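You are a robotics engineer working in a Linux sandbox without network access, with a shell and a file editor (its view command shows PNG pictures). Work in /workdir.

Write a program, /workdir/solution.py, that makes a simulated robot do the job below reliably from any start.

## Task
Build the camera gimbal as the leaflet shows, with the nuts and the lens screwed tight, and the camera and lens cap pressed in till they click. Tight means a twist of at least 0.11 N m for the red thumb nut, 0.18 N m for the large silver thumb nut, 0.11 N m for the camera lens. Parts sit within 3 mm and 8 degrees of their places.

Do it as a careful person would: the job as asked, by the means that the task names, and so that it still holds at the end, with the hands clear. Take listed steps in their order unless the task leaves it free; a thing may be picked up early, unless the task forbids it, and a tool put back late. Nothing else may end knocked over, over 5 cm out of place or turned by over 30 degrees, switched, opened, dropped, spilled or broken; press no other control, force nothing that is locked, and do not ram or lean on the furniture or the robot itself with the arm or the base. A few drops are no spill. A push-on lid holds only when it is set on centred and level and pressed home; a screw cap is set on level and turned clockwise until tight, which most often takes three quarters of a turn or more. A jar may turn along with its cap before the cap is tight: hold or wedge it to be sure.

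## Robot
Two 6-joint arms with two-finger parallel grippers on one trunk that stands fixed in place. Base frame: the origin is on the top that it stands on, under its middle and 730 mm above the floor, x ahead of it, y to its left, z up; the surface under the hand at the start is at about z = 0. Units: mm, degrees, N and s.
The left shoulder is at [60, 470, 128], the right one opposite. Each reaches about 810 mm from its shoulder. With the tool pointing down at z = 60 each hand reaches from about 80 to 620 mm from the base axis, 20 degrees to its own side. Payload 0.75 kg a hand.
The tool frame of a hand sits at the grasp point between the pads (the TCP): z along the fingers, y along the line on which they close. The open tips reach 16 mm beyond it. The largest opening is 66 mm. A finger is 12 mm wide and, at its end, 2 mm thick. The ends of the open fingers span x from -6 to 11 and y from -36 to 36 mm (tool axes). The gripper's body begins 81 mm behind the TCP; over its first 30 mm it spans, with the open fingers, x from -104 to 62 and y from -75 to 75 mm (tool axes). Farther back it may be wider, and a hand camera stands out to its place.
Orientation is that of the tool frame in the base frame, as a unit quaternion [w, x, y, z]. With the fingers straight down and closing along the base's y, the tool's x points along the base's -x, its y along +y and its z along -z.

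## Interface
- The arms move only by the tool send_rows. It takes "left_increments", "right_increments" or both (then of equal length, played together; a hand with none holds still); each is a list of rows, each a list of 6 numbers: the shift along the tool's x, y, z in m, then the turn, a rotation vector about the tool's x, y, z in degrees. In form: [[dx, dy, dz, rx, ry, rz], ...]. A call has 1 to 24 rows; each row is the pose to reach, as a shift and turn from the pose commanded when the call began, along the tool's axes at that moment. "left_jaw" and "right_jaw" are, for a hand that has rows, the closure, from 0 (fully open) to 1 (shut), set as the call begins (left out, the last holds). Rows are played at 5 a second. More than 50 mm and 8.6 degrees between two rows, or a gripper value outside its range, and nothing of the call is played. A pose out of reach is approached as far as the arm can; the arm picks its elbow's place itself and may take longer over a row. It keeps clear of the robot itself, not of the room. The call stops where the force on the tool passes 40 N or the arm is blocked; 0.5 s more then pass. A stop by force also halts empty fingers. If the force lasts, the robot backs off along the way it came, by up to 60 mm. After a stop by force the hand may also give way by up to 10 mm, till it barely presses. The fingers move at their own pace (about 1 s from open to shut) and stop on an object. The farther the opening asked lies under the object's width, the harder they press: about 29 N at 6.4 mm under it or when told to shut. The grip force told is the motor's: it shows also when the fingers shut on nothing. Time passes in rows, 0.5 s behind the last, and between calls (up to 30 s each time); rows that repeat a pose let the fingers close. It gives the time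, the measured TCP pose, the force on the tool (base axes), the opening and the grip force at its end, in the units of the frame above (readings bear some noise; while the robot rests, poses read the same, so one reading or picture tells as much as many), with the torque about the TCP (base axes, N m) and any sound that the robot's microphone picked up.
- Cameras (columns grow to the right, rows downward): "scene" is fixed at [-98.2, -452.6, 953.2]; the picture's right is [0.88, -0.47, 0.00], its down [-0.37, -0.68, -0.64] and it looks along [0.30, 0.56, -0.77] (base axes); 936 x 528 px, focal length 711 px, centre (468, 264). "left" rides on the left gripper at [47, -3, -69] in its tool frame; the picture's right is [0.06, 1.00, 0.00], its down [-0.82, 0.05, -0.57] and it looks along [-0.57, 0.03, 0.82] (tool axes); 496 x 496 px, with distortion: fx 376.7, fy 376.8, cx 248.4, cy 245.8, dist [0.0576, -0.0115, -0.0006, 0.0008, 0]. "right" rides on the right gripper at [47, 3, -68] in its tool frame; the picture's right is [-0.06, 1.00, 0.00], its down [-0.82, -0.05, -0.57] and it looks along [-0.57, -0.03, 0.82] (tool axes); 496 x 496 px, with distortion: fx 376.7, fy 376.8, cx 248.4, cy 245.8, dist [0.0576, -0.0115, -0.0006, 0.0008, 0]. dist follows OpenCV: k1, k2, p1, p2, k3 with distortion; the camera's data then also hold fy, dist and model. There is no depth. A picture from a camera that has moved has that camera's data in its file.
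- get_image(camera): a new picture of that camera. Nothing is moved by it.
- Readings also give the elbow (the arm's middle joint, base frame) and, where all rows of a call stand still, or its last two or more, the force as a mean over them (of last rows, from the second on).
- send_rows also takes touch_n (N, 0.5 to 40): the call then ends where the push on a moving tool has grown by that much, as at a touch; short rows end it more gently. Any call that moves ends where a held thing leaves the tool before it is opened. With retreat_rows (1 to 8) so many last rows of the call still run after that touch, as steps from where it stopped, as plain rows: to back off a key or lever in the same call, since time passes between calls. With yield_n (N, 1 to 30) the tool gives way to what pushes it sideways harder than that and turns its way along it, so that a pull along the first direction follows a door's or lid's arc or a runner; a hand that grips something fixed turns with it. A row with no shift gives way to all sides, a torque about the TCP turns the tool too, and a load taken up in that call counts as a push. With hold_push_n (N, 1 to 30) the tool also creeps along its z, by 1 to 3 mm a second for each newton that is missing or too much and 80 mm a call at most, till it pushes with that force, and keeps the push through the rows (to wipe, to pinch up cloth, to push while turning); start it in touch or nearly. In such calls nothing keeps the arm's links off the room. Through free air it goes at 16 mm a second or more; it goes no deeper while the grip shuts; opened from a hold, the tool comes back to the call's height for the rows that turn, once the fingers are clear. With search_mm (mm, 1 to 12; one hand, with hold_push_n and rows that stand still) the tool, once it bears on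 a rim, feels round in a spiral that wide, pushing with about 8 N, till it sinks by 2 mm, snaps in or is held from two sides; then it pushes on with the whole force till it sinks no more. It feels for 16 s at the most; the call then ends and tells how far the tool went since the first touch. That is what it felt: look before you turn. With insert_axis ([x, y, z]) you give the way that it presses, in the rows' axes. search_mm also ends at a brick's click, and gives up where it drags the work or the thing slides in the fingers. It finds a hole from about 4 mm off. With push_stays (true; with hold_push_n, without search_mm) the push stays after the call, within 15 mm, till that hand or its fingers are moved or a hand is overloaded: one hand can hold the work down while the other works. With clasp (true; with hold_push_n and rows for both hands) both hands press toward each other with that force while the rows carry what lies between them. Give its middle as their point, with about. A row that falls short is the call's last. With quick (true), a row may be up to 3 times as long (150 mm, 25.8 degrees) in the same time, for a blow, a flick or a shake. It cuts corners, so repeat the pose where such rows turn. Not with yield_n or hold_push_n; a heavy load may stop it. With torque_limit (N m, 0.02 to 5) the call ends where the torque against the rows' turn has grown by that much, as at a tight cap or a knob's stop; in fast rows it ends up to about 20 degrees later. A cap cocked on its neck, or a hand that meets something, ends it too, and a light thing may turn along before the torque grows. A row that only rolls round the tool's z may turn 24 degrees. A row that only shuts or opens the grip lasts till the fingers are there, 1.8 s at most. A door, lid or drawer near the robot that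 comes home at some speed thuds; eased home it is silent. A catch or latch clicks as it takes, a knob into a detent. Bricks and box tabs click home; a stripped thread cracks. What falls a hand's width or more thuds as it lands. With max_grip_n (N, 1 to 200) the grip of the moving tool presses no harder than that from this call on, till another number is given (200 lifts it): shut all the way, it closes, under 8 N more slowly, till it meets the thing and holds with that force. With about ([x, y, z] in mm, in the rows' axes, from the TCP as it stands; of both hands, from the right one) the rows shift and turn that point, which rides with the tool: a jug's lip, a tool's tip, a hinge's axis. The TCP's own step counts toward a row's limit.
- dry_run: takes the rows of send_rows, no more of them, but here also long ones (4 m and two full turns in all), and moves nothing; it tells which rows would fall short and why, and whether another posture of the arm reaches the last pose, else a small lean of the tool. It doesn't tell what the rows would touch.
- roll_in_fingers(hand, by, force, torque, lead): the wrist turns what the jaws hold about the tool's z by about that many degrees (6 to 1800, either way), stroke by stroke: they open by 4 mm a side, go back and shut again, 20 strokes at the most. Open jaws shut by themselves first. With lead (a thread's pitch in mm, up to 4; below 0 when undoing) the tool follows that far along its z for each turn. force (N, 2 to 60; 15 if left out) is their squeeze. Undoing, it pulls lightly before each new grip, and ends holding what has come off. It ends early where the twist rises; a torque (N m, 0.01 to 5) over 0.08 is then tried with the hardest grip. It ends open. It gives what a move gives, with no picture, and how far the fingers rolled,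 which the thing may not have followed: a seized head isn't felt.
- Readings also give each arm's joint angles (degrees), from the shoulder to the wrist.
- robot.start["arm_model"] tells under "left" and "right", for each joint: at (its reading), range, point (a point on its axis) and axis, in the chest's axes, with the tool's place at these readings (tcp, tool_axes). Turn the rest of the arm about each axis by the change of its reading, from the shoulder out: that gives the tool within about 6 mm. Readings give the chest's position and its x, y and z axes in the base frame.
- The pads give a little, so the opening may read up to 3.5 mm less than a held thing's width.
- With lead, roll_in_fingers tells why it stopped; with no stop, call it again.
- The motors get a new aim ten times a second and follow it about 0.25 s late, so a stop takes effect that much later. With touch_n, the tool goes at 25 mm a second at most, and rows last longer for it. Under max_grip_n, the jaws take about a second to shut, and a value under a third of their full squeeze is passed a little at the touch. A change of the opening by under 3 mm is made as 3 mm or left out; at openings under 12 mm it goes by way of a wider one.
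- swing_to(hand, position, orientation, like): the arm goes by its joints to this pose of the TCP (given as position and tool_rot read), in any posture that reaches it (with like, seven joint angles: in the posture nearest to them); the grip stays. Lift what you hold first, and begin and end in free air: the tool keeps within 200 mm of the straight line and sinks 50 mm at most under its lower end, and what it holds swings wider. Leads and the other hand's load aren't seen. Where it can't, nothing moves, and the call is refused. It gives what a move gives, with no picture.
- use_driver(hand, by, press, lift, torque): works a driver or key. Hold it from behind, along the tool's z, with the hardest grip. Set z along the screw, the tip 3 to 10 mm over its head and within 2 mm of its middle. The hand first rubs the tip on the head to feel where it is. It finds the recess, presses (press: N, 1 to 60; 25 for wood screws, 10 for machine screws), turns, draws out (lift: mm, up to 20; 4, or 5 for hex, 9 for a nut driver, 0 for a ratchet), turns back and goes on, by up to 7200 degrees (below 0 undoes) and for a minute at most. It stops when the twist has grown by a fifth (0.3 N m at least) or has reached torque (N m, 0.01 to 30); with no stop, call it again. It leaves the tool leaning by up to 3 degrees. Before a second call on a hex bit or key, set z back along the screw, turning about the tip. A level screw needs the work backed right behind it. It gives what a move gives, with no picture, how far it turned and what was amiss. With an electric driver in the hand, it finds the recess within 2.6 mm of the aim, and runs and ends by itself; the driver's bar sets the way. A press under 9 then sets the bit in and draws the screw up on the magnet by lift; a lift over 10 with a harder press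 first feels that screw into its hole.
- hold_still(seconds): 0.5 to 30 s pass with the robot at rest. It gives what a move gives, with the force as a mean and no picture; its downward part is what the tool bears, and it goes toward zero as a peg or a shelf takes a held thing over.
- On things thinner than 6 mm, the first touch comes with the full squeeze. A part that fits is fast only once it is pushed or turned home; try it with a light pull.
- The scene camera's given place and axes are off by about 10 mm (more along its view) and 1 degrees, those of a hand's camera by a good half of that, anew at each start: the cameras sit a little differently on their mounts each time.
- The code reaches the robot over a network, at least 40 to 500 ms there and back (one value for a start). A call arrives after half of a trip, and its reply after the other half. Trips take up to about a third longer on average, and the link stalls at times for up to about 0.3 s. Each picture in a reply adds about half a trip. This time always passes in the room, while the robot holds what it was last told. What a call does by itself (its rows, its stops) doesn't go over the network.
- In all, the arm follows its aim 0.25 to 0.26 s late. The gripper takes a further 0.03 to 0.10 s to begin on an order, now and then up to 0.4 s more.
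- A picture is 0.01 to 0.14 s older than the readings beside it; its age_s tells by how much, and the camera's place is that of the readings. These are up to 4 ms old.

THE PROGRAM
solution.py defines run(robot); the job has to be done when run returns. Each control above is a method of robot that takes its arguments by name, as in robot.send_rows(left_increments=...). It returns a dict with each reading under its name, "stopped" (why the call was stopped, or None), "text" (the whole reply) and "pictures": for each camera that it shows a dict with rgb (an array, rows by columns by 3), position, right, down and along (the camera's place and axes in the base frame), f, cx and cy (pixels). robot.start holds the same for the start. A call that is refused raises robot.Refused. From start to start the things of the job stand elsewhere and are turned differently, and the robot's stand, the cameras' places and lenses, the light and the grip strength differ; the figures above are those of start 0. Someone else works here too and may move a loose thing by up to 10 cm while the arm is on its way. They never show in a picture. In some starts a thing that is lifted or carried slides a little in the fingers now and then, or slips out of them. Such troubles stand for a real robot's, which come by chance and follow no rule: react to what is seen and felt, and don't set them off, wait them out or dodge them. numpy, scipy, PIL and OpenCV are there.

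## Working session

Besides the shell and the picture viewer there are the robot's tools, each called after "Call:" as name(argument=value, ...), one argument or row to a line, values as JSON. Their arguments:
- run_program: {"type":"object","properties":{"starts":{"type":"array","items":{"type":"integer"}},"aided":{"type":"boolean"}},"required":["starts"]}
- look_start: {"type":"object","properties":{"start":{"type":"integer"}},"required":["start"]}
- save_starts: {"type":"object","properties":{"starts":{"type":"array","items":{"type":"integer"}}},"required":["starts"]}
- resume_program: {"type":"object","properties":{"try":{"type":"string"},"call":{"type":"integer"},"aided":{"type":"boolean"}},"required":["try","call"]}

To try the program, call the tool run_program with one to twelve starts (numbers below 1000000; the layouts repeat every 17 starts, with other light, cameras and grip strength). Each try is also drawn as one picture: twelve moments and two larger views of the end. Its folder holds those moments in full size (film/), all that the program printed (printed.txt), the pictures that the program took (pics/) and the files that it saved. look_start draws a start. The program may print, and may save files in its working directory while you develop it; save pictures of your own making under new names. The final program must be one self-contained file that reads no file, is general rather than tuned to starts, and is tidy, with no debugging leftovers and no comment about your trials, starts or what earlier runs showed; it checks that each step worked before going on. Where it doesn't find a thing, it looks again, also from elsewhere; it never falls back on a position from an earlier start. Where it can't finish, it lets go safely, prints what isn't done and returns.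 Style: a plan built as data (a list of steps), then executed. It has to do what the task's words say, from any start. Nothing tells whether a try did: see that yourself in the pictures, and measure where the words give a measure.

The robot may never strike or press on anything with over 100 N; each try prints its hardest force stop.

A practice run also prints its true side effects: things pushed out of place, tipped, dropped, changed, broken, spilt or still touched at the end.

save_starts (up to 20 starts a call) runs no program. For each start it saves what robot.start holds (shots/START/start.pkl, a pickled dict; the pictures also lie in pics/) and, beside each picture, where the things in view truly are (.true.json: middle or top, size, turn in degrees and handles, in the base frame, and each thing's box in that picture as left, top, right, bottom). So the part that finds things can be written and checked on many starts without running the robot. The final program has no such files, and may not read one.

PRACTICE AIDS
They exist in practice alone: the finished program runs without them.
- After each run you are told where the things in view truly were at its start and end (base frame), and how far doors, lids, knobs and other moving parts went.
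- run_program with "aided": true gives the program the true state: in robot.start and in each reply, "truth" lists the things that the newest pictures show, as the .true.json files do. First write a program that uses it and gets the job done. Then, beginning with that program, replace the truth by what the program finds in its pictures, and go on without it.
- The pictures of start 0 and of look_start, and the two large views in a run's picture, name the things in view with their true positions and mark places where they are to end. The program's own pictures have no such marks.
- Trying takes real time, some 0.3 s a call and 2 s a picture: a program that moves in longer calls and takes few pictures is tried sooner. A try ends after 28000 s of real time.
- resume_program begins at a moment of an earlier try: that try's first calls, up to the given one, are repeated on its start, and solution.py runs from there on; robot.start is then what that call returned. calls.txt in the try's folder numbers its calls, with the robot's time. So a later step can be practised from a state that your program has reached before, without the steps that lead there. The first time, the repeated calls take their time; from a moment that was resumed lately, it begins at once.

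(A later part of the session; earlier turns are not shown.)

Call:
run_program(
  starts=[25,27,28,34,43,29,45,46,30,31,32,33],
  aided=true,
)

```text
start 25: the program ran to its end; ended at 2150 s after 1302 calls; force stops 0; side effects: none; picture: runs/065_start25/film.png
truly, at the start (base frame, mm): gimbal mounting plate middle [268.0, -150.0, 24.0], turned -104.0 degrees; tall blue damper middle [463.0, -48.0, 8.0], turned -143.0 degrees; short white damper middle [383.0, 221.0, 6.0], turned -29.0 degrees; tall blue damper middle [534.0, 275.0, 8.0], turned -172.0 degrees; short white damper middle [280.0, 18.0, 6.0], turned -157.0 degrees; tall blue damper middle [304.0, -23.0, 8.0], turned 82.0 degrees; short white damper middle [218.0, 17.0, 6.0], turned 78.0 degrees; tall blue damper middle [389.0, 269.0, 8.0], turned 162.0 degrees; short white damper middle [411.0, 359.0, 6.0], turned -33.0 degrees; floating plate middle [462.0, 230.0, 20.0], turned -90.0 degrees; pan motor middle [382.0, -7.0, 10.0], turned -125.0 degrees; gimbal yoke middle [411.0, -150.0, 33.0], turned -64.0 degrees; red thumb nut middle [115.0, -20.0, 6.0], turned 133.0 degrees; red thumb nut middle [294.0, 181.0, 6.0], turned 147.0 degrees; red thumb nut middle [290.0, 124.0, 6.0], turned 82.0 degrees; red thumb nut middle [268.0, 248.0, 6.0], turned 53.0 degrees
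truly, at the end (base frame, mm): gimbal mounting plate middle [251.0, 217.0, 24.0], turned -131.0 degrees; short white damper middle [308.0, 228.0, 32.0], turned -58.0 degrees; short white damper middle [248.0, 159.0, 32.0], turned 76.0 degrees; short white damper middle [254.0, 275.0, 32.0], turned -74.0 degrees; floating plate middle [250.0, 217.0, 42.0], turned 49.0 degrees; pan motor middle [250.0, 217.0, 36.0], turned 169.0 degrees; gimbal yoke middle [411.0, -150.0, 33.0], turned -64.0 degrees; red thumb nut middle [248.0, 159.0, 44.0], turned -145.0 degrees; red thumb nut middle [254.0, 275.0, 44.0], turned 115.0 degrees; red thumb nut middle [308.0, 228.0, 44.0], turned 66.0 degrees; red thumb nut middle [193.0, 206.0, 44.0], turned 14.0 degrees; large silver thumb nut middle [485.0, -176.0, 7.0], turned -90.0 degrees; survey camera middle [334.0, -355.0, 22.0], turned 62.0 degrees; camera lens middle [538.0, -320.0, 15.0], turned 74.0 degrees; lens cap middle [444.0, -293.0, 6.0], turned -156.0 degrees; propeller blade middle [355.0, -604.0, 67.0], turned 90.0 degrees
DROPPED at 1153
missing [] [([281.0, 246.0, 47.0], -19.0, 90, [18.0, 76.0])]
put on the pan motor: the pan motor is not where it was
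END

start 27: the program ran to its end; ended at 2397 s after 1498 calls; force stops 0; side effects: none; picture: runs/065_start27/film.png
truly, at the start (base frame, mm): gimbal mounting plate middle [330.0, 97.0, 24.0], turned -25.0 degrees; tall blue damper middle [247.0, 199.0, 8.0], turned -41.0 degrees; short white damper middle [272.0, 247.0, 6.0], turned 169.0 degrees; tall blue damper middle [339.0, 479.0, 8.0], turned 7.0 degrees; short white damper middle [153.0, 58.0, 6.0], turned 142.0 degrees; tall blue damper middle [177.0, 308.0, 8.0], turned 56.0 degrees; short white damper middle [313.0, 310.0, 6.0], turned -23.0 degrees; tall blue damper middle [200.0, 425.0, 8.0], turned -137.0 degrees; short white damper middle [124.0, 266.0, 6.0], turned 136.0 degrees; floating plate middle [407.0, 337.0, 20.0], turned -85.0 degrees; pan motor middle [113.0, -65.0, 10.0], turned -145.0 degrees; gimbal yoke middle [96.0, -137.0, 33.0], turned 164.0 degrees; red thumb nut middle [429.0, -31.0, 6.0], turned 39.0 degrees; red thumb nut middle [88.0, 124.0, 6.0], turned -40.0 degrees; red thumb nut middle [421.0, 239.0, 6.0], turned -39.0 degrees; red thumb nut middle [269.0, 366.0, 6.0], turned -137.0 degrees
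truly, at the end (base frame, mm): gimbal mounting plate middle [313.0, 176.0, 24.0], turned -60.0 degrees; tall blue damper middle [260.0, 198.0, 14.0], turned -30.0 degrees; short white damper middle [321.0, 233.0, 32.0], turned -178.0 degrees; short white damper middle [305.0, 119.0, 32.0], turned 179.0 degrees; tall blue damper middle [305.0, 119.0, 14.0], turned 113.0 degrees; short white damper middle [260.0, 198.0, 32.0], turned -45.0 degrees; short white damper middle [368.0, 155.0, 32.0], turned -66.0 degrees; floating plate middle [313.0, 175.0, 42.0], turned -60.0 degrees; pan motor middle [314.0, 175.0, 36.0], turned 66.0 degrees; gimbal yoke middle [96.0, -137.0, 33.0], turned 164.0 degrees; red thumb nut middle [368.0, 154.0, 44.0], turned -8.0 degrees; red thumb nut middle [259.0, 198.0, 44.0], turned 10.0 degrees; red thumb nut middle [321.0, 234.0, 44.0], turned -13.0 degrees; red thumb nut middle [305.0, 118.0, 44.0], turned 170.0 degrees; large silver thumb nut middle [194.0, 164.0, 7.0], turned 129.0 degrees; survey camera middle [351.0, -152.0, 22.0], turned 12.0 degrees
set out the mounting plate: parts have been moved
put on the blue damper 2: the blue damper has shifted in the fingers
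DROPPED at 1189
missing [] [([325.0, 154.0, 47.0], -10.0, 90, [24.0, 71.0])]
put on the pan motor: the pan motor could not be lifted
put on the pan motor: the pan motor is not where it was
put on the pan motor: the pan motor could not be lifted
put on the pan motor: the pan motor is not where it was
END

start 28: the program ran to its end; ended at 1744 s after 993 calls; force stops 0; side effects: none; picture: runs/065_start28/film.png
truly, at the start (base frame, mm): gimbal mounting plate middle [403.0, 173.0, 24.0], turned 94.0 degrees; tall blue damper middle [122.0, 83.0, 8.0], turned -24.0 degrees; short white damper middle [436.0, 456.0, 6.0], turned -169.0 degrees; tall blue damper middle [224.0, 356.0, 8.0], turned 128.0 degrees; short white damper middle [268.0, 207.0, 6.0], turned -30.0 degrees; tall blue damper middle [276.0, 260.0, 8.0], turned 132.0 degrees; short white damper middle [245.0, 127.0, 6.0], turned 100.0 degrees; tall blue damper middle [155.0, 172.0, 8.0], turned 159.0 degrees; short white damper middle [199.0, 216.0, 6.0], turned -72.0 degrees; floating plate middle [407.0, 365.0, 20.0], turned -95.0 degrees; pan motor middle [133.0, -78.0, 10.0], turned 108.0 degrees; gimbal yoke middle [76.0, 159.0, 33.0], turned 163.0 degrees; red thumb nut middle [300.0, 157.0, 6.0], turned -81.0 degrees; red thumb nut middle [121.0, 4.0, 6.0], turned 119.0 degrees; red thumb nut middle [230.0, 271.0, 6.0], turned -5.0 degrees; large silver thumb nut middle [213.0, -274.0, 7.0], turned 153.0 degrees
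truly, at the end (base frame, mm): gimbal mounting plate middle [332.0, 364.0, 24.0], turned 98.0 degrees; tall blue damper middle [374.0, 324.0, 14.0], turned 117.0 degrees; short white damper middle [374.0, 324.0, 32.0], turned 172.0 degrees; tall blue damper middle [303.0, 314.0, 14.0], turned 127.0 degrees; short white damper middle [290.0, 405.0, 32.0], turned 8.0 degrees; tall blue damper middle [290.0, 404.0, 14.0], turned 160.0 degrees; short white damper middle [361.0, 414.0, 32.0], turned 147.0 degrees; short white damper middle [304.0, 314.0, 32.0], turned -36.0 degrees; floating plate middle [333.0, 364.0, 42.0], turned -82.0 degrees; pan motor middle [332.0, 364.0, 36.0], turned 51.0 degrees; gimbal yoke middle [76.0, 159.0, 33.0], turned 163.0 degrees; red thumb nut middle [290.0, 404.0, 44.0], turned -64.0 degrees; red thumb nut middle [375.0, 324.0, 44.0], turned -76.0 degrees; red thumb nut middle [303.0, 313.0, 44.0], turned -70.0 degrees; red thumb nut middle [361.0, 415.0, 44.0], turned 10.0 degrees; large silver thumb nut middle [213.0, -274.0, 7.0], turned 153.0 degrees
DROPPED at 960
missing [] [([359.0, 377.0, 36.0], 103.0, 0, [26.0, 46.0])]
END

start 34: the program ran to its end; ended at 2294 s after 1372 calls; force stops 0; side effects: none; picture: runs/065_start34/film.png
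truly, at the start (base frame, mm): gimbal mounting plate middle [267.0, 248.0, 24.0], turned 96.0 degrees; tall blue damper middle [299.0, 5.0, 8.0], turned 125.0 degrees; short white damper middle [357.0, 322.0, 6.0], turned 93.0 degrees; tall blue damper middle [224.0, -6.0, 8.0], turned -95.0 degrees; short white damper middle [136.0, 360.0, 6.0], turned -109.0 degrees; tall blue damper middle [351.0, -31.0, 8.0], turned 71.0 degrees; short white damper middle [375.0, 134.0, 6.0], turned 172.0 degrees; tall blue damper middle [431.0, 83.0, 8.0], turned 125.0 degrees; short white damper middle [343.0, 415.0, 6.0], turned 126.0 degrees; floating plate middle [462.0, 280.0, 20.0], turned -90.0 degrees; pan motor middle [479.0, 11.0, 10.0], turned -144.0 degrees; gimbal yoke middle [360.0, -121.0, 33.0], turned 138.0 degrees; red thumb nut middle [300.0, 379.0, 6.0], turned 64.0 degrees; red thumb nut middle [400.0, 28.0, 6.0], turned -59.0 degrees; red thumb nut middle [405.0, -35.0, 6.0], turned 101.0 degrees; red thumb nut middle [468.0, 411.0, 6.0], turned -3.0 degrees
truly, at the end (base frame, mm): gimbal mounting plate middle [238.0, 200.0, 24.0], turned 80.0 degrees; short white damper middle [265.0, 148.0, 32.0], turned -128.0 degrees; short white damper middle [281.0, 238.0, 32.0], turned 76.0 degrees; floating plate middle [238.0, 199.0, 42.0], turned 80.0 degrees; pan motor middle [238.0, 199.0, 36.0], turned -163.0 degrees; gimbal yoke middle [199.0, 255.0, 28.0], turned -146.0 degrees; red thumb nut middle [211.0, 251.0, 44.0], turned -19.0 degrees; red thumb nut middle [195.0, 161.0, 44.0], turned -96.0 degrees; red thumb nut middle [266.0, 148.0, 44.0], turned 59.0 degrees; red thumb nut middle [281.0, 239.0, 44.0], turned -77.0 degrees; large silver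 thumb nut middle [63.0, -73.0, 7.0], turned -72.0 degrees; survey camera middle [462.0, -90.0, 22.0], turned -94.0 degrees; camera lens middle [228.0, -116.0, 15.0], turned -75.0 degrees; lens cap middle [437.0, -244.0, 6.0], turned -83.0 degrees; red scrap tray middle [470.0, -430.0, 11.0], turned -90.0 degrees; propeller blade middle [355.0, -554.0, 67.0], turned 90.0 degrees
DROPPED at 1060
missing ['yoke'] [([199.0, 255.0, 28.0], -146.0, 115, [0.0, 56.0])]

start 43: the program ran to its end; ended at 5919 s after 2973 calls; force stops 0; side effects: none; picture: runs/065_start43/film.png
truly, at the start (base frame, mm): gimbal mounting plate middle [360.0, 180.0, 24.0], turned -90.0 degrees; tall blue damper middle [269.0, 201.0, 8.0], turned 144.0 degrees; short white damper middle [362.0, 72.0, 6.0], turned 68.0 degrees; tall blue damper middle [407.0, 288.0, 8.0], turned 145.0 degrees; short white damper middle [246.0, 162.0, 6.0], turned -78.0 degrees; tall blue damper middle [176.0, 534.0, 8.0], turned 41.0 degrees; short white damper middle [241.0, 329.0, 6.0], turned 92.0 degrees; tall blue damper middle [185.0, 258.0, 8.0], turned 167.0 degrees; short white damper middle [388.0, 355.0, 6.0], turned -12.0 degrees; floating plate middle [433.0, 540.0, 20.0], turned 51.0 degrees; pan motor middle [275.0, -2.0, 10.0], turned 8.0 degrees; gimbal yoke middle [202.0, 70.0, 33.0], turned -17.0 degrees; red thumb nut middle [288.0, 279.0, 6.0], turned 96.0 degrees; red thumb nut middle [246.0, 279.0, 6.0], turned 119.0 degrees; red thumb nut middle [434.0, 86.0, 6.0], turned -174.0 degrees; red thumb nut middle [193.0, 447.0, 6.0], turned -83.0 degrees
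truly, at the end (base frame, mm): gimbal mounting plate middle [290.0, 204.0, 24.0], turned 176.0 degrees; floating plate middle [289.0, 204.0, 42.0], turned -4.0 degrees; pan motor middle [290.0, 204.0, 36.0], turned -54.0 degrees; gimbal yoke middle [221.0, 152.0, 31.0], turned 11.0 degrees; red thumb nut middle [338.0, 237.0, 44.0], turned -35.0 degrees; red thumb nut middle [334.0, 165.0, 44.0], turned -7.0 degrees; red thumb nut middle [246.0, 243.0, 44.0], turned 71.0 degrees; red thumb nut middle [242.0, 171.0, 44.0], turned 113.0 degrees; large silver thumb nut middle [234.0, -201.0, 7.0], turned 23.0 degrees; survey camera middle [389.0, -5.0, 22.0], turned 85.0 degrees; camera lens middle [207.0, -89.0, 15.0], turned 93.0 degrees; lens cap middle [447.0, -126.0, 6.0], turned -154.0 degrees; propeller blade middle [355.0, -454.0, 67.0], turned 90.0 degrees; spinner cap middle [355.0, -550.0, 94.0], turned -90.0 degrees; hub plate middle [355.0, -550.0, 80.0], turned -90.0 degrees; propeller blade middle [355.0, -646.0, 67.0], turned -90.0 degrees
put on the white damper 2: the left hand was stopped on its way: stopped in row 5 (left hand): the held thing left the tool; the commanded pose is now the measured one
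DROPPED at 1037
missing [] [([410.0, 317.0, 30.0], 65.0, 113, [0.0, 60.0])]
put on the yoke: the yoke is not where it was
put on the yoke: neither hand can move the yoke
put on the yoke: neither hand can move the yoke
put on the yoke: neither hand can move the yoke
put on the yoke: neither hand can move the yoke
put on the yoke: neither hand can move the yoke
GAVE UP put on the yoke
END

start 29: the program ran to its end; ended at 2786 s after 1383 calls; force stops 0; side effects: none; picture: runs/065_start29/film.png
truly, at the start (base frame, mm): gimbal mounting plate middle [447.0, 9.0, 24.0], turned 4.0 degrees; tall blue damper middle [508.0, 378.0, 8.0], turned 32.0 degrees; short white damper middle [303.0, 196.0, 6.0], turned -88.0 degrees; tall blue damper middle [415.0, 120.0, 8.0], turned -43.0 degrees; short white damper middle [222.0, 501.0, 6.0], turned 73.0 degrees; tall blue damper middle [252.0, 291.0, 8.0], turned 176.0 degrees; short white damper middle [332.0, 140.0, 6.0], turned 123.0 degrees; tall blue damper middle [231.0, 105.0, 8.0], turned -171.0 degrees; short white damper middle [310.0, 444.0, 6.0], turned 23.0 degrees; floating plate middle [395.0, 269.0, 20.0], turned -79.0 degrees; pan motor middle [300.0, -11.0, 10.0], turned 155.0 degrees; gimbal yoke middle [240.0, -108.0, 33.0], turned 127.0 degrees; red thumb nut middle [189.0, 126.0, 6.0], turned -114.0 degrees; red thumb nut middle [200.0, 350.0, 6.0], turned -29.0 degrees; red thumb nut middle [179.0, 171.0, 6.0], turned -169.0 degrees; red thumb nut middle [261.0, 339.0, 6.0], turned 33.0 degrees
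truly, at the end (base frame, mm): gimbal mounting plate middle [370.0, 396.0, 24.0], turned 97.0 degrees; tall blue damper middle [340.0, 347.0, 14.0], turned 5.0 degrees; short white damper middle [329.0, 437.0, 32.0], turned -50.0 degrees; tall blue damper middle [412.0, 355.0, 14.0], turned -27.0 degrees; short white damper middle [411.0, 355.0, 32.0], turned 46.0 degrees; short white damper middle [341.0, 346.0, 32.0], turned 146.0 degrees; tall blue damper middle [328.0, 438.0, 14.0], turned -125.0 degrees; short white damper middle [400.0, 446.0, 32.0], turned 17.0 degrees; floating plate middle [371.0, 397.0, 42.0], turned -83.0 degrees; pan motor middle [370.0, 397.0, 36.0], turned -138.0 degrees; gimbal yoke middle [370.0, 397.0, 79.0], turned -84.0 degrees; red thumb nut middle [400.0, 446.0, 44.0], turned -77.0 degrees; red thumb nut middle [412.0, 355.0, 44.0], turned 24.0 degrees; red thumb nut middle [329.0, 437.0, 44.0], turned -138.0 degrees; red thumb nut middle [340.0, 346.0, 44.0], turned 5.0 degrees; large silver thumb nut middle [56.0, -130.0, 7.0], turned -64.0 degrees
DROPPED at 997
missing [] [([436.0, 351.0, 31.0], -156.0, 106, [0.0, 62.0])]
END

start 45: the program ran to its end; ended at 2349 s after 1451 calls; force stops 0; side effects: none; picture: runs/065_start45/film.png
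truly, at the start (base frame, mm): gimbal mounting plate middle [403.0, 173.0, 24.0], turned 94.0 degrees; tall blue damper middle [122.0, 83.0, 8.0], turned -24.0 degrees; short white damper middle [436.0, 455.0, 6.0], turned -169.0 degrees; tall blue damper middle [224.0, 356.0, 8.0], turned 128.0 degrees; short white damper middle [268.0, 207.0, 6.0], turned -30.0 degrees; tall blue damper middle [276.0, 260.0, 8.0], turned 132.0 degrees; short white damper middle [245.0, 127.0, 6.0], turned 100.0 degrees; tall blue damper middle [156.0, 172.0, 8.0], turned 159.0 degrees; short white damper middle [199.0, 216.0, 6.0], turned -72.0 degrees; floating plate middle [407.0, 365.0, 20.0], turned -95.0 degrees; pan motor middle [133.0, -78.0, 10.0], turned 108.0 degrees; gimbal yoke middle [76.0, 159.0, 33.0], turned 162.0 degrees; red thumb nut middle [300.0, 157.0, 6.0], turned -81.0 degrees; red thumb nut middle [121.0, 4.0, 6.0], turned 119.0 degrees; red thumb nut middle [231.0, 271.0, 6.0], turned -5.0 degrees; large silver thumb nut middle [213.0, -274.0, 7.0], turned 153.0 degrees
truly, at the end (base frame, mm): gimbal mounting plate middle [340.0, 359.0, 24.0], turned 94.0 degrees; short white damper middle [379.0, 315.0, 32.0], turned 163.0 degrees; short white damper middle [307.0, 311.0, 32.0], turned -48.0 degrees; floating plate middle [340.0, 358.0, 42.0], turned -86.0 degrees; pan motor middle [340.0, 359.0, 36.0], turned 122.0 degrees; gimbal yoke middle [340.0, 359.0, 79.0], turned 94.0 degrees; red thumb nut middle [379.0, 315.0, 44.0], turned -142.0 degrees; red thumb nut middle [307.0, 310.0, 44.0], turned -67.0 degrees; red thumb nut middle [373.0, 407.0, 44.0], turned 2.0 degrees; survey camera middle [340.0, 359.0, 99.0], turned -86.0 degrees;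 camera lens middle [554.0, -164.0, 15.0], turned -108.0 degrees; lens cap middle [128.0, -167.0, 6.0], turned -162.0 degrees; propeller blade middle [305.0, -504.0, 67.0], turned 90.0 degrees; spinner cap middle [305.0, -600.0, 94.0], turned -90.0 degrees; hub plate middle [305.0, -600.0, 80.0], turned -90.0 degrees; red scrap tray middle [420.0, -380.0, 11.0], turned -90.0 degrees
drop: the camera is not where it was
DROPPED at 1351
missing [] []
END

start 46: the program ran to its end; ended at 2836 s after 1735 calls; force stops 0; side effects: none; picture: runs/065_start46/film.png
truly, at the start (base frame, mm): gimbal mounting plate middle [447.0, 9.0, 24.0], turned 4.0 degrees; tall blue damper middle [508.0, 378.0, 8.0], turned 32.0 degrees; short white damper middle [303.0, 196.0, 6.0], turned -88.0 degrees; tall blue damper middle [415.0, 120.0, 8.0], turned -43.0 degrees; short white damper middle [222.0, 501.0, 6.0], turned 73.0 degrees; tall blue damper middle [252.0, 291.0, 8.0], turned 176.0 degrees; short white damper middle [332.0, 140.0, 6.0], turned 123.0 degrees; tall blue damper middle [231.0, 105.0, 8.0], turned -171.0 degrees; short white damper middle [310.0, 444.0, 6.0], turned 23.0 degrees; floating plate middle [395.0, 269.0, 20.0], turned -79.0 degrees; pan motor middle [300.0, -11.0, 10.0], turned 155.0 degrees; gimbal yoke middle [240.0, -108.0, 33.0], turned 127.0 degrees; red thumb nut middle [189.0, 126.0, 6.0], turned -114.0 degrees; red thumb nut middle [200.0, 350.0, 6.0], turned -29.0 degrees; red thumb nut middle [179.0, 171.0, 6.0], turned -169.0 degrees; red thumb nut middle [261.0, 339.0, 6.0], turned 33.0 degrees
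truly, at the end (base frame, mm): gimbal mounting plate middle [330.0, 378.0, 24.0], turned 76.0 degrees; tall blue damper middle [284.0, 343.0, 14.0], turned -13.0 degrees; short white damper middle [306.0, 432.0, 32.0], turned -69.0 degrees; tall blue damper middle [353.0, 325.0, 14.0], turned -47.0 degrees; short white damper middle [354.0, 325.0, 32.0], turned 21.0 degrees; short white damper middle [284.0, 343.0, 32.0], turned 119.0 degrees; short white damper middle [376.0, 414.0, 32.0], turned -12.0 degrees; floating plate middle [330.0, 379.0, 42.0], turned -104.0 degrees; pan motor middle [330.0, 379.0, 36.0], turned -159.0 degrees; gimbal yoke middle [330.0, 379.0, 79.0], turned -104.0 degrees; red thumb nut middle [376.0, 414.0, 44.0], turned -94.0 degrees; red thumb nut middle [354.0, 325.0, 44.0], turned 19.0 degrees; red thumb nut middle [306.0, 432.0, 44.0], turned -166.0 degrees; red thumb nut middle [284.0, 342.0, 44.0], turned -14.0 degrees; survey camera middle [330.0, 379.0, 99.0], turned -104.0 degrees; camera lens middle [415.0, -217.0, 15.0], turned 82.0 degrees
DROPPED at 1389
missing [] []
END

start 30: the program ran to its end; ended at 2899 s after 1723 calls; force stops 0; side effects: none; picture: runs/065_start30/film.png
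truly, at the start (base frame, mm): gimbal mounting plate middle [376.0, 136.0, 24.0], turned -99.0 degrees; tall blue damper middle [509.0, 167.0, 8.0], turned -159.0 degrees; short white damper middle [243.0, 99.0, 6.0], turned -46.0 degrees; tall blue damper middle [428.0, -49.0, 8.0], turned 91.0 degrees; short white damper middle [376.0, 242.0, 6.0], turned -149.0 degrees; tall blue damper middle [105.0, 242.0, 8.0], turned -121.0 degrees; short white damper middle [467.0, 140.0, 6.0], turned -159.0 degrees; tall blue damper middle [318.0, 342.0, 8.0], turned 152.0 degrees; short white damper middle [240.0, 354.0, 6.0], turned -140.0 degrees; floating plate middle [462.0, 280.0, 20.0], turned -90.0 degrees; pan motor middle [346.0, -204.0, 10.0], turned -86.0 degrees; gimbal yoke middle [296.0, -72.0, 33.0], turned 57.0 degrees; red thumb nut middle [186.0, 127.0, 6.0], turned 135.0 degrees; red thumb nut middle [193.0, 57.0, 6.0], turned -41.0 degrees; red thumb nut middle [341.0, 24.0, 6.0], turned -54.0 degrees; red thumb nut middle [159.0, 309.0, 6.0], turned 48.0 degrees
truly, at the end (base frame, mm): gimbal mounting plate middle [283.0, 229.0, 24.0], turned -117.0 degrees; tall blue damper middle [230.0, 204.0, 14.0], turned 161.0 degrees; short white damper middle [335.0, 253.0, 32.0], turned -13.0 degrees; tall blue damper middle [294.0, 171.0, 14.0], turned 133.0 degrees; short white damper middle [271.0, 286.0, 32.0], turned -153.0 degrees; short white damper middle [294.0, 172.0, 32.0], turned -125.0 degrees; short white damper middle [230.0, 204.0, 32.0], turned -158.0 degrees; floating plate middle [283.0, 228.0, 42.0], turned -117.0 degrees; pan motor middle [282.0, 229.0, 36.0], turned -3.0 degrees; gimbal yoke middle [283.0, 228.0, 79.0], turned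 62.0 degrees; red thumb nut middle [271.0, 286.0, 44.0], turned 145.0 degrees; red thumb nut middle [335.0, 254.0, 44.0], turned -40.0 degrees; red thumb nut middle [294.0, 172.0, 44.0], turned -37.0 degrees; red thumb nut middle [230.0, 204.0, 44.0], turned 122.0 degrees; survey camera middle [283.0, 228.0, 99.0], turned 62.0 degrees; camera lens middle [460.0, -130.0, 15.0], turned 100.0 degrees
DROPPED at 1586
missing [] []
put on the camera: the camera is not where it was
END

start 31: the program ran to its end; ended at 3344 s after 2000 calls; force stops 0; side effects: pr spinner is still touched; picture: runs/065_start31/film.png
truly, at the start (base frame, mm): gimbal mounting plate middle [397.0, -38.0, 24.0], turned 66.0 degrees; tall blue damper middle [167.0, 234.0, 8.0], turned 136.0 degrees; short white damper middle [288.0, -87.0, 6.0], turned 127.0 degrees; tall blue damper middle [508.0, 73.0, 8.0], turned 35.0 degrees; short white damper middle [162.0, 285.0, 6.0], turned 59.0 degrees; tall blue damper middle [266.0, 356.0, 8.0], turned 43.0 degrees; short white damper middle [260.0, 86.0, 6.0], turned 25.0 degrees; tall blue damper middle [536.0, 306.0, 8.0], turned 95.0 degrees; short white damper middle [301.0, -36.0, 6.0], turned -90.0 degrees; floating plate middle [433.0, 177.0, 20.0], turned 88.0 degrees; pan motor middle [456.0, -242.0, 10.0], turned 94.0 degrees; gimbal yoke middle [377.0, 81.0, 33.0], turned -2.0 degrees; red thumb nut middle [285.0, 129.0, 6.0], turned 130.0 degrees; red thumb nut middle [501.0, 14.0, 6.0], turned -166.0 degrees; red thumb nut middle [352.0, 236.0, 6.0], turned -152.0 degrees; large silver thumb nut middle [176.0, 85.0, 7.0], turned -148.0 degrees
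truly, at the end (base frame, mm): gimbal mounting plate middle [380.0, 367.0, 24.0], turned 52.0 degrees; short white damper middle [380.0, 309.0, 32.0], turned -171.0 degrees; tall blue damper middle [380.0, 309.0, 14.0], turned -171.0 degrees; short white damper middle [436.0, 381.0, 32.0], turned -168.0 degrees; short white damper middle [379.0, 425.0, 32.0], turned 77.0 degrees; tall blue damper middle [323.0, 353.0, 14.0], turned 38.0 degrees; short white damper middle [323.0, 353.0, 32.0], turned -47.0 degrees; floating plate middle [380.0, 368.0, 42.0], turned 52.0 degrees; pan motor middle [380.0, 368.0, 36.0], turned 166.0 degrees; gimbal yoke middle [380.0, 367.0, 79.0], turned 52.0 degrees; red thumb nut middle [436.0, 381.0, 44.0], turned 101.0 degrees; red thumb nut middle [380.0, 309.0, 44.0], turned -8.0 degrees; red thumb nut middle [380.0, 426.0, 44.0], turned -145.0 degrees; red thumb nut middle [323.0, 353.0, 44.0], turned 100.0 degrees; survey camera middle [380.0, 367.0, 98.0], turned 52.0 degrees; camera lens middle [181.0, 512.0, 15.0], turned -58.0 degrees
put on the red thumb nut 2: the red thumb nut has shifted in the fingers
put on the camera: the camera has shifted in the fingers
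put on the camera: the camera has shifted in the fingers
DROPPED at 1597
missing [] []
put on the lens: the lens is not where it was
put on the lens: the lens is not where it was
put on the lens: the lens is not where it was
put on the lens: the lens is not where it was
put on the lens: the lens is not where it was
put on the lens: the lens is not where it was
GAVE UP put on the lens
END

start 32: the program ran to its end; ended at 2372 s after 1510 calls; force stops 0; side effects: none; picture: runs/065_start32/film.png
truly, at the start (base frame, mm): gimbal mounting plate middle [128.0, 267.0, 24.0], turned -92.0 degrees; tall blue damper middle [451.0, 131.0, 8.0], turned 7.0 degrees; short white damper middle [301.0, 140.0, 6.0], turned 20.0 degrees; tall blue damper middle [128.0, 22.0, 8.0], turned -112.0 degrees; short white damper middle [436.0, 54.0, 6.0], turned -77.0 degrees; tall blue damper middle [102.0, 85.0, 8.0], turned 17.0 degrees; short white damper middle [414.0, 216.0, 6.0], turned 147.0 degrees; tall blue damper middle [172.0, 394.0, 8.0], turned -27.0 degrees; short white damper middle [320.0, 451.0, 6.0], turned -120.0 degrees; floating plate middle [439.0, 357.0, 20.0], turned -52.0 degrees; pan motor middle [354.0, -135.0, 10.0], turned -127.0 degrees; gimbal yoke middle [115.0, -132.0, 33.0], turned -84.0 degrees; red thumb nut middle [502.0, 162.0, 6.0], turned 44.0 degrees; red thumb nut middle [322.0, 78.0, 6.0], turned 20.0 degrees; red thumb nut middle [402.0, 116.0, 6.0], turned 58.0 degrees; red thumb nut middle [180.0, -24.0, 6.0], turned 20.0 degrees
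truly, at the end (base frame, mm): gimbal mounting plate middle [286.0, 229.0, 24.0], turned 14.0 degrees; tall blue damper middle [233.0, 253.0, 14.0], turned 3.0 degrees; short white damper middle [250.0, 183.0, 32.0], turned 5.0 degrees; short white damper middle [322.0, 274.0, 32.0], turned -52.0 degrees; tall blue damper middle [250.0, 183.0, 14.0], turned -136.0 degrees; short white damper middle [233.0, 253.0, 32.0], turned 130.0 degrees; short white damper middle [339.0, 205.0, 32.0], turned -164.0 degrees; floating plate middle [286.0, 228.0, 42.0], turned -166.0 degrees; pan motor middle [286.0, 228.0, 36.0], turned -42.0 degrees; gimbal yoke middle [286.0, 229.0, 79.0], turned 15.0 degrees; red thumb nut middle [339.0, 205.0, 44.0], turned -10.0 degrees; red thumb nut middle [250.0, 183.0, 44.0], turned -14.0 degrees; red thumb nut middle [233.0, 253.0, 44.0], turned 22.0 degrees; red thumb nut middle [322.0, 275.0, 44.0], turned 54.0 degrees; large silver thumb nut middle [271.0, 214.0, 58.0], turned 62.0 degrees; survey camera middle [433.0, -30.0, 22.0], turned -42.0 degrees
put on the blue damper 2: the blue damper is not where it was
DROPPED at 1193
missing ['silver thumb nut'] []

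start 33: the program ran to its end; ended at 1144 s after 646 calls; force stops 0; side effects: none; picture: runs/065_start33/film.png
truly, at the start (base frame, mm): gimbal mounting plate middle [339.0, 42.0, 24.0], turned -106.0 degrees; tall blue damper middle [147.0, -6.0, 8.0], turned 16.0 degrees; short white damper middle [287.0, 267.0, 6.0], turned -33.0 degrees; tall blue damper middle [278.0, -70.0, 8.0], turned -67.0 degrees; short white damper middle [123.0, 87.0, 6.0], turned 161.0 degrees; tall blue damper middle [294.0, 366.0, 8.0], turned 3.0 degrees; short white damper middle [181.0, 126.0, 6.0], turned -116.0 degrees; tall blue damper middle [205.0, 86.0, 8.0], turned -163.0 degrees; short white damper middle [347.0, 288.0, 6.0], turned -42.0 degrees; floating plate middle [458.0, 235.0, 20.0], turned -92.0 degrees; gimbal yoke middle [413.0, -173.0, 33.0], turned 151.0 degrees; red thumb nut middle [262.0, 186.0, 6.0], turned 157.0 degrees; red thumb nut middle [221.0, 266.0, 6.0], turned 147.0 degrees; red thumb nut middle [447.0, 17.0, 6.0], turned 54.0 degrees; red thumb nut middle [359.0, 150.0, 6.0], turned -64.0 degrees; large silver thumb nut middle [353.0, -67.0, 7.0], turned 28.0 degrees
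truly, at the end (base frame, mm): gimbal mounting plate middle [377.0, 366.0, 24.0], turned -60.0 degrees; short white damper middle [385.0, 423.0, 32.0], turned 5.0 degrees; short white damper middle [431.0, 344.0, 32.0], turned -70.0 degrees; short white damper middle [369.0, 308.0, 32.0], turned -76.0 degrees; short white damper middle [323.0, 387.0, 32.0], turned 119.0 degrees; floating plate middle [377.0, 366.0, 42.0], turned -60.0 degrees; pan motor middle [318.0, -217.0, 10.0], turned 153.0 degrees; gimbal yoke middle [413.0, -173.0, 33.0], turned 151.0 degrees; red thumb nut middle [317.0, 204.0, 6.0], turned 154.0 degrees; red thumb nut middle [221.0, 266.0, 6.0], turned 147.0 degrees; red thumb nut middle [447.0, 17.0, 6.0], turned 54.0 degrees; red thumb nut middle [359.0, 150.0, 6.0], turned -64.0 degrees; large silver thumb nut middle [353.0, -67.0, 7.0], turned 28.0 degrees; survey camera middle [454.0, 107.0, 22.0], turned -102.0 degrees; camera lens middle [216.0, -114.0, 15.0], turned -175.0 degrees; lens cap middle [456.0, -77.0, 6.0], turned -81.0 degrees
set out the mounting plate: parts have been moved
put on the floating plate: the floating plate has shifted in the fingers
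DROPPED at 509
missing [] [([287.0, 267.0, 6.0], -33.0, 0, [0.0, 12.0]), ([123.0, 87.0, 6.0], 161.0, 0, [0.0, 12.0]), ([181.0, 126.0, 6.0], -116.0, 0, [0.0, 12.0]), ([376.0, 388.0, 32.0], 46.0, 0, [26.0, 38.0])]
END
```

```bash
cd /workdir; grep -A200 "DROPPED" runs/065_start31/log.txt | cut -c1-230 | head -70; tail -3 runs/065_start31/calls.txt
```

```text
[1597 2719s] PRINT DROPPED at 1597
[1883 3118s]   found lens/1 [ 457. -784.   18.] yaw -1 true []
[1883 3118s]  search done lens True 286
[1883 3118s] PRINT missing [] []
[1883 3118s] CHECKPOINT press the camera home cpu 263
[1883 3118s] STEP put on the lens
[1893 3142s]   fit spot q 0.27 n 182 at [ 454.95 -789.79   -0.  ] moved [-1.7  -5.92 -0.  ] [-0.  -0.   1.1]
[1893 3142s]   fit spot q 0.26 n 182 at [ 455.66 -789.78   -0.  ] moved [-1.   -5.92  0.  ] [-0.   0.   1.3]
[1893 3142s] PRINT put on the lens: the lens is not where it was
[1903 3155s]   found lens/1 [ 457. -785.   18.] yaw -0 true []
[1903 3155s]  search done lens True 4
[1913 3179s]   fit spot q 0.27 n 180 at [ 454.51 -789.73   -0.  ] moved [-2.55 -4.6  -0.  ] [0.  0.  0.1]
[1913 3179s]   fit spot q 0.27 n 180 at [ 454.51 -789.73   -0.  ] moved [-2.55 -4.6  -0.  ] [0.  0.  0.1]
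[1913 3179s] PRINT put on the lens: the lens is not where it was
[1923 3192s]   found lens/1 [ 456. -783.   18.] yaw -1 true []
[1923 3192s]  search done lens True 4
[1933 3215s]   fit spot q 0.28 n 182 at [ 454.16 -789.52   -0.  ] moved [-2.2  -6.53 -0.  ] [-0.  -0.   1.6]
[1933 3215s]   fit spot q 0.24 n 182 at [ 455.1  -789.57    0.  ] moved [-1.26 -6.58  0.  ] [ 0.  -0.   2.2]
[1933 3215s] PRINT put on the lens: the lens is not where it was
[1947 3235s]   found lens/1 [ 456. -784.   18.] yaw -1 true []
[1947 3235s]  search done lens True 8
[1958 3266s]   fit spot q 0.27 n 180 at [ 454.39 -790.22   -0.  ] moved [-1.86 -6.02  0.  ] [-0.   0.   1.8]
[1958 3266s]   fit spot q 0.25 n 180 at [ 458.85 -790.16   -0.  ] moved [ 2.6  -5.97 -0.  ] [ 0.  -0.   1.8]
[1958 3266s] PRINT put on the lens: the lens is not where it was
[1968 3279s]   found lens/1 [ 456. -786.   18.] yaw -1 true []
[1968 3279s]  search done lens True 4
[1978 3302s]   fit spot q 0.25 n 182 at [ 455.55 -790.11    0.  ] moved [-0.51 -4.39  0.  ] [-0.   0.   1.7]
[1978 3302s]   fit spot q 0.27 n 182 at [ 454.67 -790.12    0.  ] moved [-1.39 -4.41  0.  ] [-0.  -0.   1.1]
[1978 3302s] PRINT put on the lens: the lens is not where it was
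[1989 3317s]   found lens/1 [ 464. -776.   18.] yaw 180 true []
[1989 3317s]  search done lens True 5
[2000 3344s]   fit spot q 0.15 n 180 at [ 458.07 -784.      0.  ] moved [-5.66 -8.    0.  ] [-0.  -0.  -0.5]
[2000 3344s]   fit spot q 0.26 n 182 at [ 452.45 -789.46   -0.  ] moved [-11.28 -13.46   0.  ] [ 0.  -0.   0.6]
[2000 3344s] PRINT put on the lens: the lens is not where it was
[2000 3344s] PRINT GAVE UP put on the lens
[2000 3344s] PRINT END
1998 3342.9 s send_rows
1999 3344.0 s send_rows
2000 3344.1 s get_image
```

View /workdir/runs/065_start31/film.png

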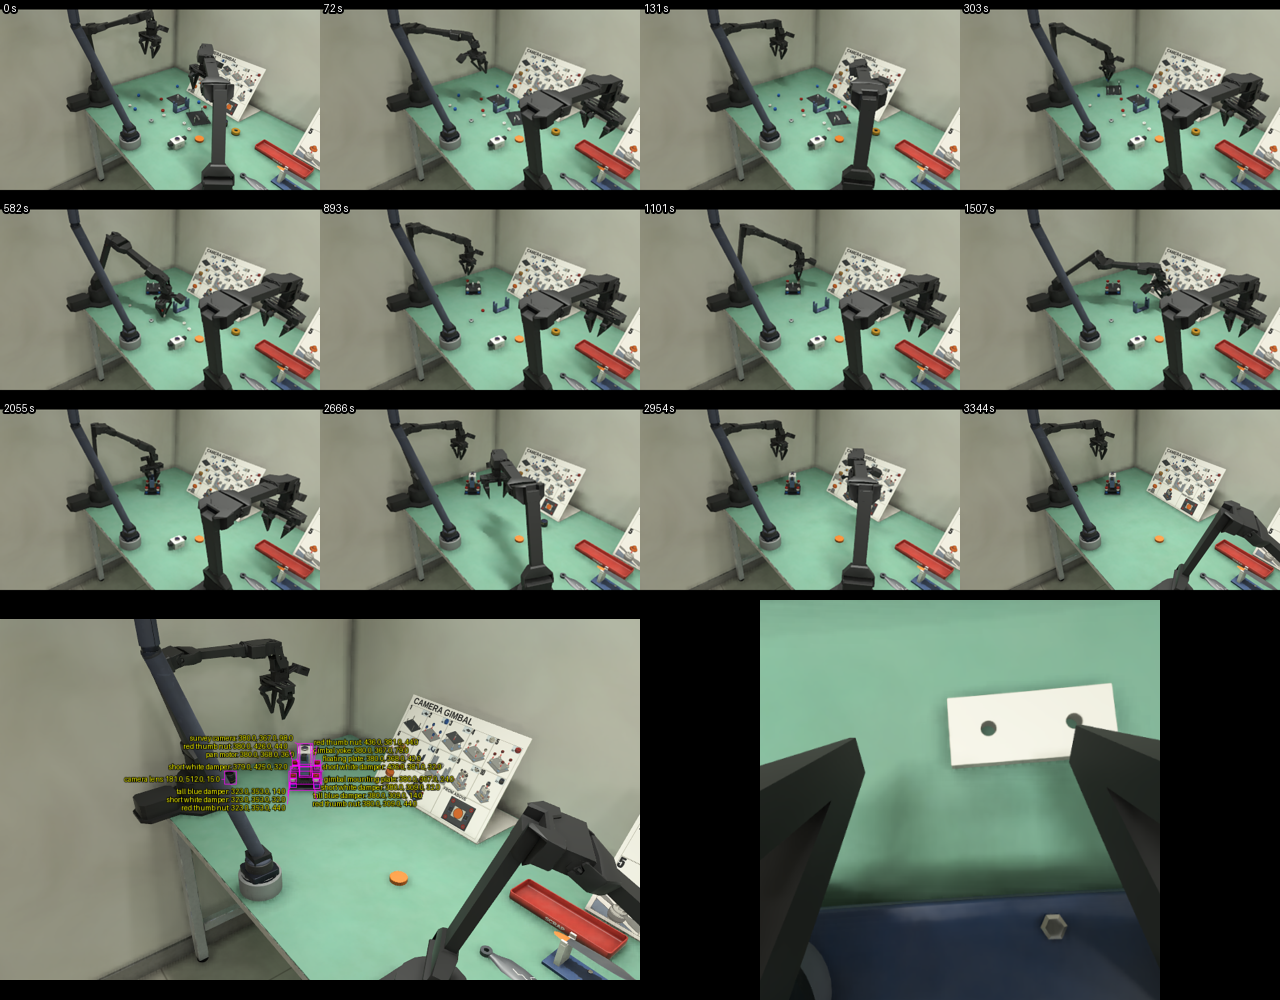

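```bash
cd /workdir && for s in 34 43 29; do echo == $s; grep -A300 "DROPPED" runs/065_start$s/log.txt | grep -v "  >" | cut -c1-230 | head -24; done; grep -n "def distances" -A4 src/10_geom.py; ls runs/065_start43/fits | tail -5
```

```text
== 34
[1060 1746s] PRINT DROPPED at 1060
[1372 2293s]  rummage yoke/1 [225.52 207.73  24.72] 0.0985141409616912 [([199.0, 255.0, 28.0], -146.0, 115, [0.0, 56.0])]
[1372 2293s]  rummage yoke/3 [203.48 249.27  30.52] 0.22459588562584895 [([199.0, 255.0, 28.0], -146.0, 115, [0.0, 56.0])]
[1372 2293s]  search done yoke False 312
[1372 2293s] PRINT missing ['yoke'] [([199.0, 255.0, 28.0], -146.0, 115, [0.0, 56.0])]
[1372 2293s] CHECKPOINT put on the pan motor cpu 311
== 43
[1037 1905s] PRINT DROPPED at 1037
[1336 2513s]  rummage yoke/1 [366.56 376.08  26.61] 0.0700607216322387 [([410.0, 317.0, 30.0], 65.0, 113, [0.0, 60.0])]
[1336 2513s]  rummage yoke/3 [411.93 318.58  29.36] 0.28395294924832737 [([410.0, 317.0, 30.0], 65.0, 113, [0.0, 60.0])]
[1336 2513s]  search done yoke True 299
[1336 2513s] PRINT missing [] [([410.0, 317.0, 30.0], 65.0, 113, [0.0, 60.0])]
[1336 2513s] CHECKPOINT put on the pan motor cpu 333
[1336 2513s] STEP put on the yoke
[1346 2558s]   fit spot q 0.72 n 275 at [408.1  321.99  16.63] moved [ 0.89 -0.13 -0.04] [-0.2 -1.9  0.8]
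[1354 2574s]   settle 7 None
[1356 2577s]  picked yoke by left lean 0 at [408. 322.] tcp [396.19 278.06  61.71] tilt 23.7 q6 -8 w 9.0 Fz -2.7 Mz 0.02 part [407.89 322.36  42.62]
[1365 2592s]   feel_down True 5 tcp [179.71 142.35  39.63] tilt 0.7 q6 8 w 9.8 Fz 4.6 Mz 0.03 part [222.39 149.61  15.36]
[1369 2597s]   fit spot q 0.24 n 315 at [220.93 152.98   0.  ] moved [-1.47  3.36  0.  ] [-0.  -0.   2.2]
[1369 2597s]   fit spot q 0.23 n 319 at [223.09 144.17   0.  ] moved [ 0.7  -5.44  0.  ] [-0.  -0.   2.4]
[1369 2597s] PRINT put on the yoke: the yoke is not where it was
[1404 2651s]   found gimbal [292. 205.  31.] yaw 177 true [([290.0, 204.0, 24.0], 176.0, 0, [0.0, 47.0])]
[1687 3205s]  rummage yoke/1 [289.87 205.58  31.52] 0.05158786346707313 [([221.0, 152.0, 31.0], 11.0, 99, [0.0, 62.0])]
[1687 3205s]  rummage yoke/3 [222.84 152.71  30.23] 0.3215747218953395 [([221.0, 152.0, 31.0], 11.0, 99, [0.0, 62.0])]
[1687 3205s]  search done yoke True 312
[1687 3205s] PRINT put on the yoke: neither hand can move the yoke
[2022 3912s]  rummage yoke/1 [222.31 155.51  26.98] 0.08432619399478966 [([221.0, 152.0, 31.0], 11.0, 99, [0.0, 62.0])]
[2022 3912s]  rummage yoke/3 [223.12 153.31  29.59] 0.2686196086999073 [([221.0, 152.0, 31.0], 11.0, 99, [0.0, 62.0])]
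[2022 3912s]  search done yoke True 331
[2022 3912s] PRINT put on the yoke: neither hand can move the yoke
[2362 4664s]  rummage yoke/1 [283.74 194.34  24.96] 0.06422560610073434 [([221.0, 152.0, 31.0], 11.0, 99, [0.0, 62.0])]
== 29
[997 1990s] PRINT DROPPED at 997
[1298 2589s]  rummage yoke/1 [374.04 404.22  36.21] 0.0772977194787736 [([436.0, 351.0, 31.0], -156.0, 106, [0.0, 62.0])]
[1298 2589s]  rummage yoke/3 [441.22 355.67  30.88] 0.24808864591725446 [([436.0, 351.0, 31.0], -156.0, 106, [0.0, 62.0])]
[1298 2589s]  search done yoke True 301
[1298 2589s] PRINT missing [] [([436.0, 351.0, 31.0], -156.0, 106, [0.0, 62.0])]
[1298 2589s] CHECKPOINT put on the pan motor cpu 267
[1298 2589s] STEP put on the yoke
[1308 2634s]   fit spot q 0.75 n 161 at [438.15 355.5   17.56] moved [ 0.62 -2.44 -0.01] [1.3 0.8 0.5]
[1311 2641s]   settle 2 None
[1313 2645s]  picked yoke by left lean 0 at [438. 356.] tcp [479.9  375.91  62.77] tilt 19.7 q6 -131 w 9.0 Fz -3.1 Mz 0.0 part [437.21 355.4   44.75]
[1324 2672s]   feel_down True 5 tcp [221.22 140.25  24.61] tilt 0.5 q6 55 w 9.0 Fz 11.04 Mz 0.02 part [262.6  126.05  -0.96]
[1327 2675s]   fit spot q 0.65 n 232 at [262.62 126.58   0.  ] moved [0.01 0.53 0.  ] [-0.  -0.   0.2]
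[1327 2675s]  put down
[1335 2688s]   fit spot q 0.78 n 424 at [262.74 126.97  -0.  ] moved [ 0.13  0.39 -0.  ] [-0.   0.   0.1]
[1337 2693s]   settle 1 None
[1339 2697s]  picked yoke by left lean -42 at [263. 127.] tcp [304.03 112.45  52.02] tilt 41.7 q6 -68 w 9.0 Fz -2.5 Mz 0.07 part [263.68 128.59  27.84]
[1347 2714s]   feel_down True 3 tcp [237.05 162.27  41.81] tilt 41.8 q6 124 w 9.0 Fz 6.07 Mz 0.02 part [263.38 127.3   -0.  ]
[1350 2719s]   fit spot q 0.75 n 580 at [265.78 129.46   0.  ] moved [2.4  2.16 0.  ] [-0. -0.  0.]
[1350 2719s]  put down
[1354 2724s]   fit spot q 0.74 n 511 at [266.17 129.51   0.  ] moved [0.39 0.06 0.  ] [-0.  -0.   0.3]
[1356 2730s]   settle 1 None
[1358 2734s]  picked yoke by left lean 0 at [266. 130.] tcp [229.18 155.6   78.99] tilt 0.5 q6 67 w 9.0 Fz -3.5 Mz 0.0 part [264.34 131.01  28.14]
[1362 2741s]   HOLD yoke q 0.72 [ 0.1 -0.   0.7 -0.1  0.3 -0.1] w 9.0 est [396.1 400.5 138.6] true [([389.0, 399.0, 139.0], -83.0, 0, [106.0, 172.0])]
[1362 2741s]   fit check_hold q 0.70 n 353 at [395.56 400.48 105.61] moved [-0.43 -0.11  0.03] [0.  0.  0.2]
69:def distances(points, centre):
70-    """How far points lie from a centre, seen from above."""
71-    return np.linalg.norm((points - centre)[..., :2], axis=-1)
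72-
73-
1007.jpg
1024.jpg
1028.jpg
1346.jpg
1369.jpg
```

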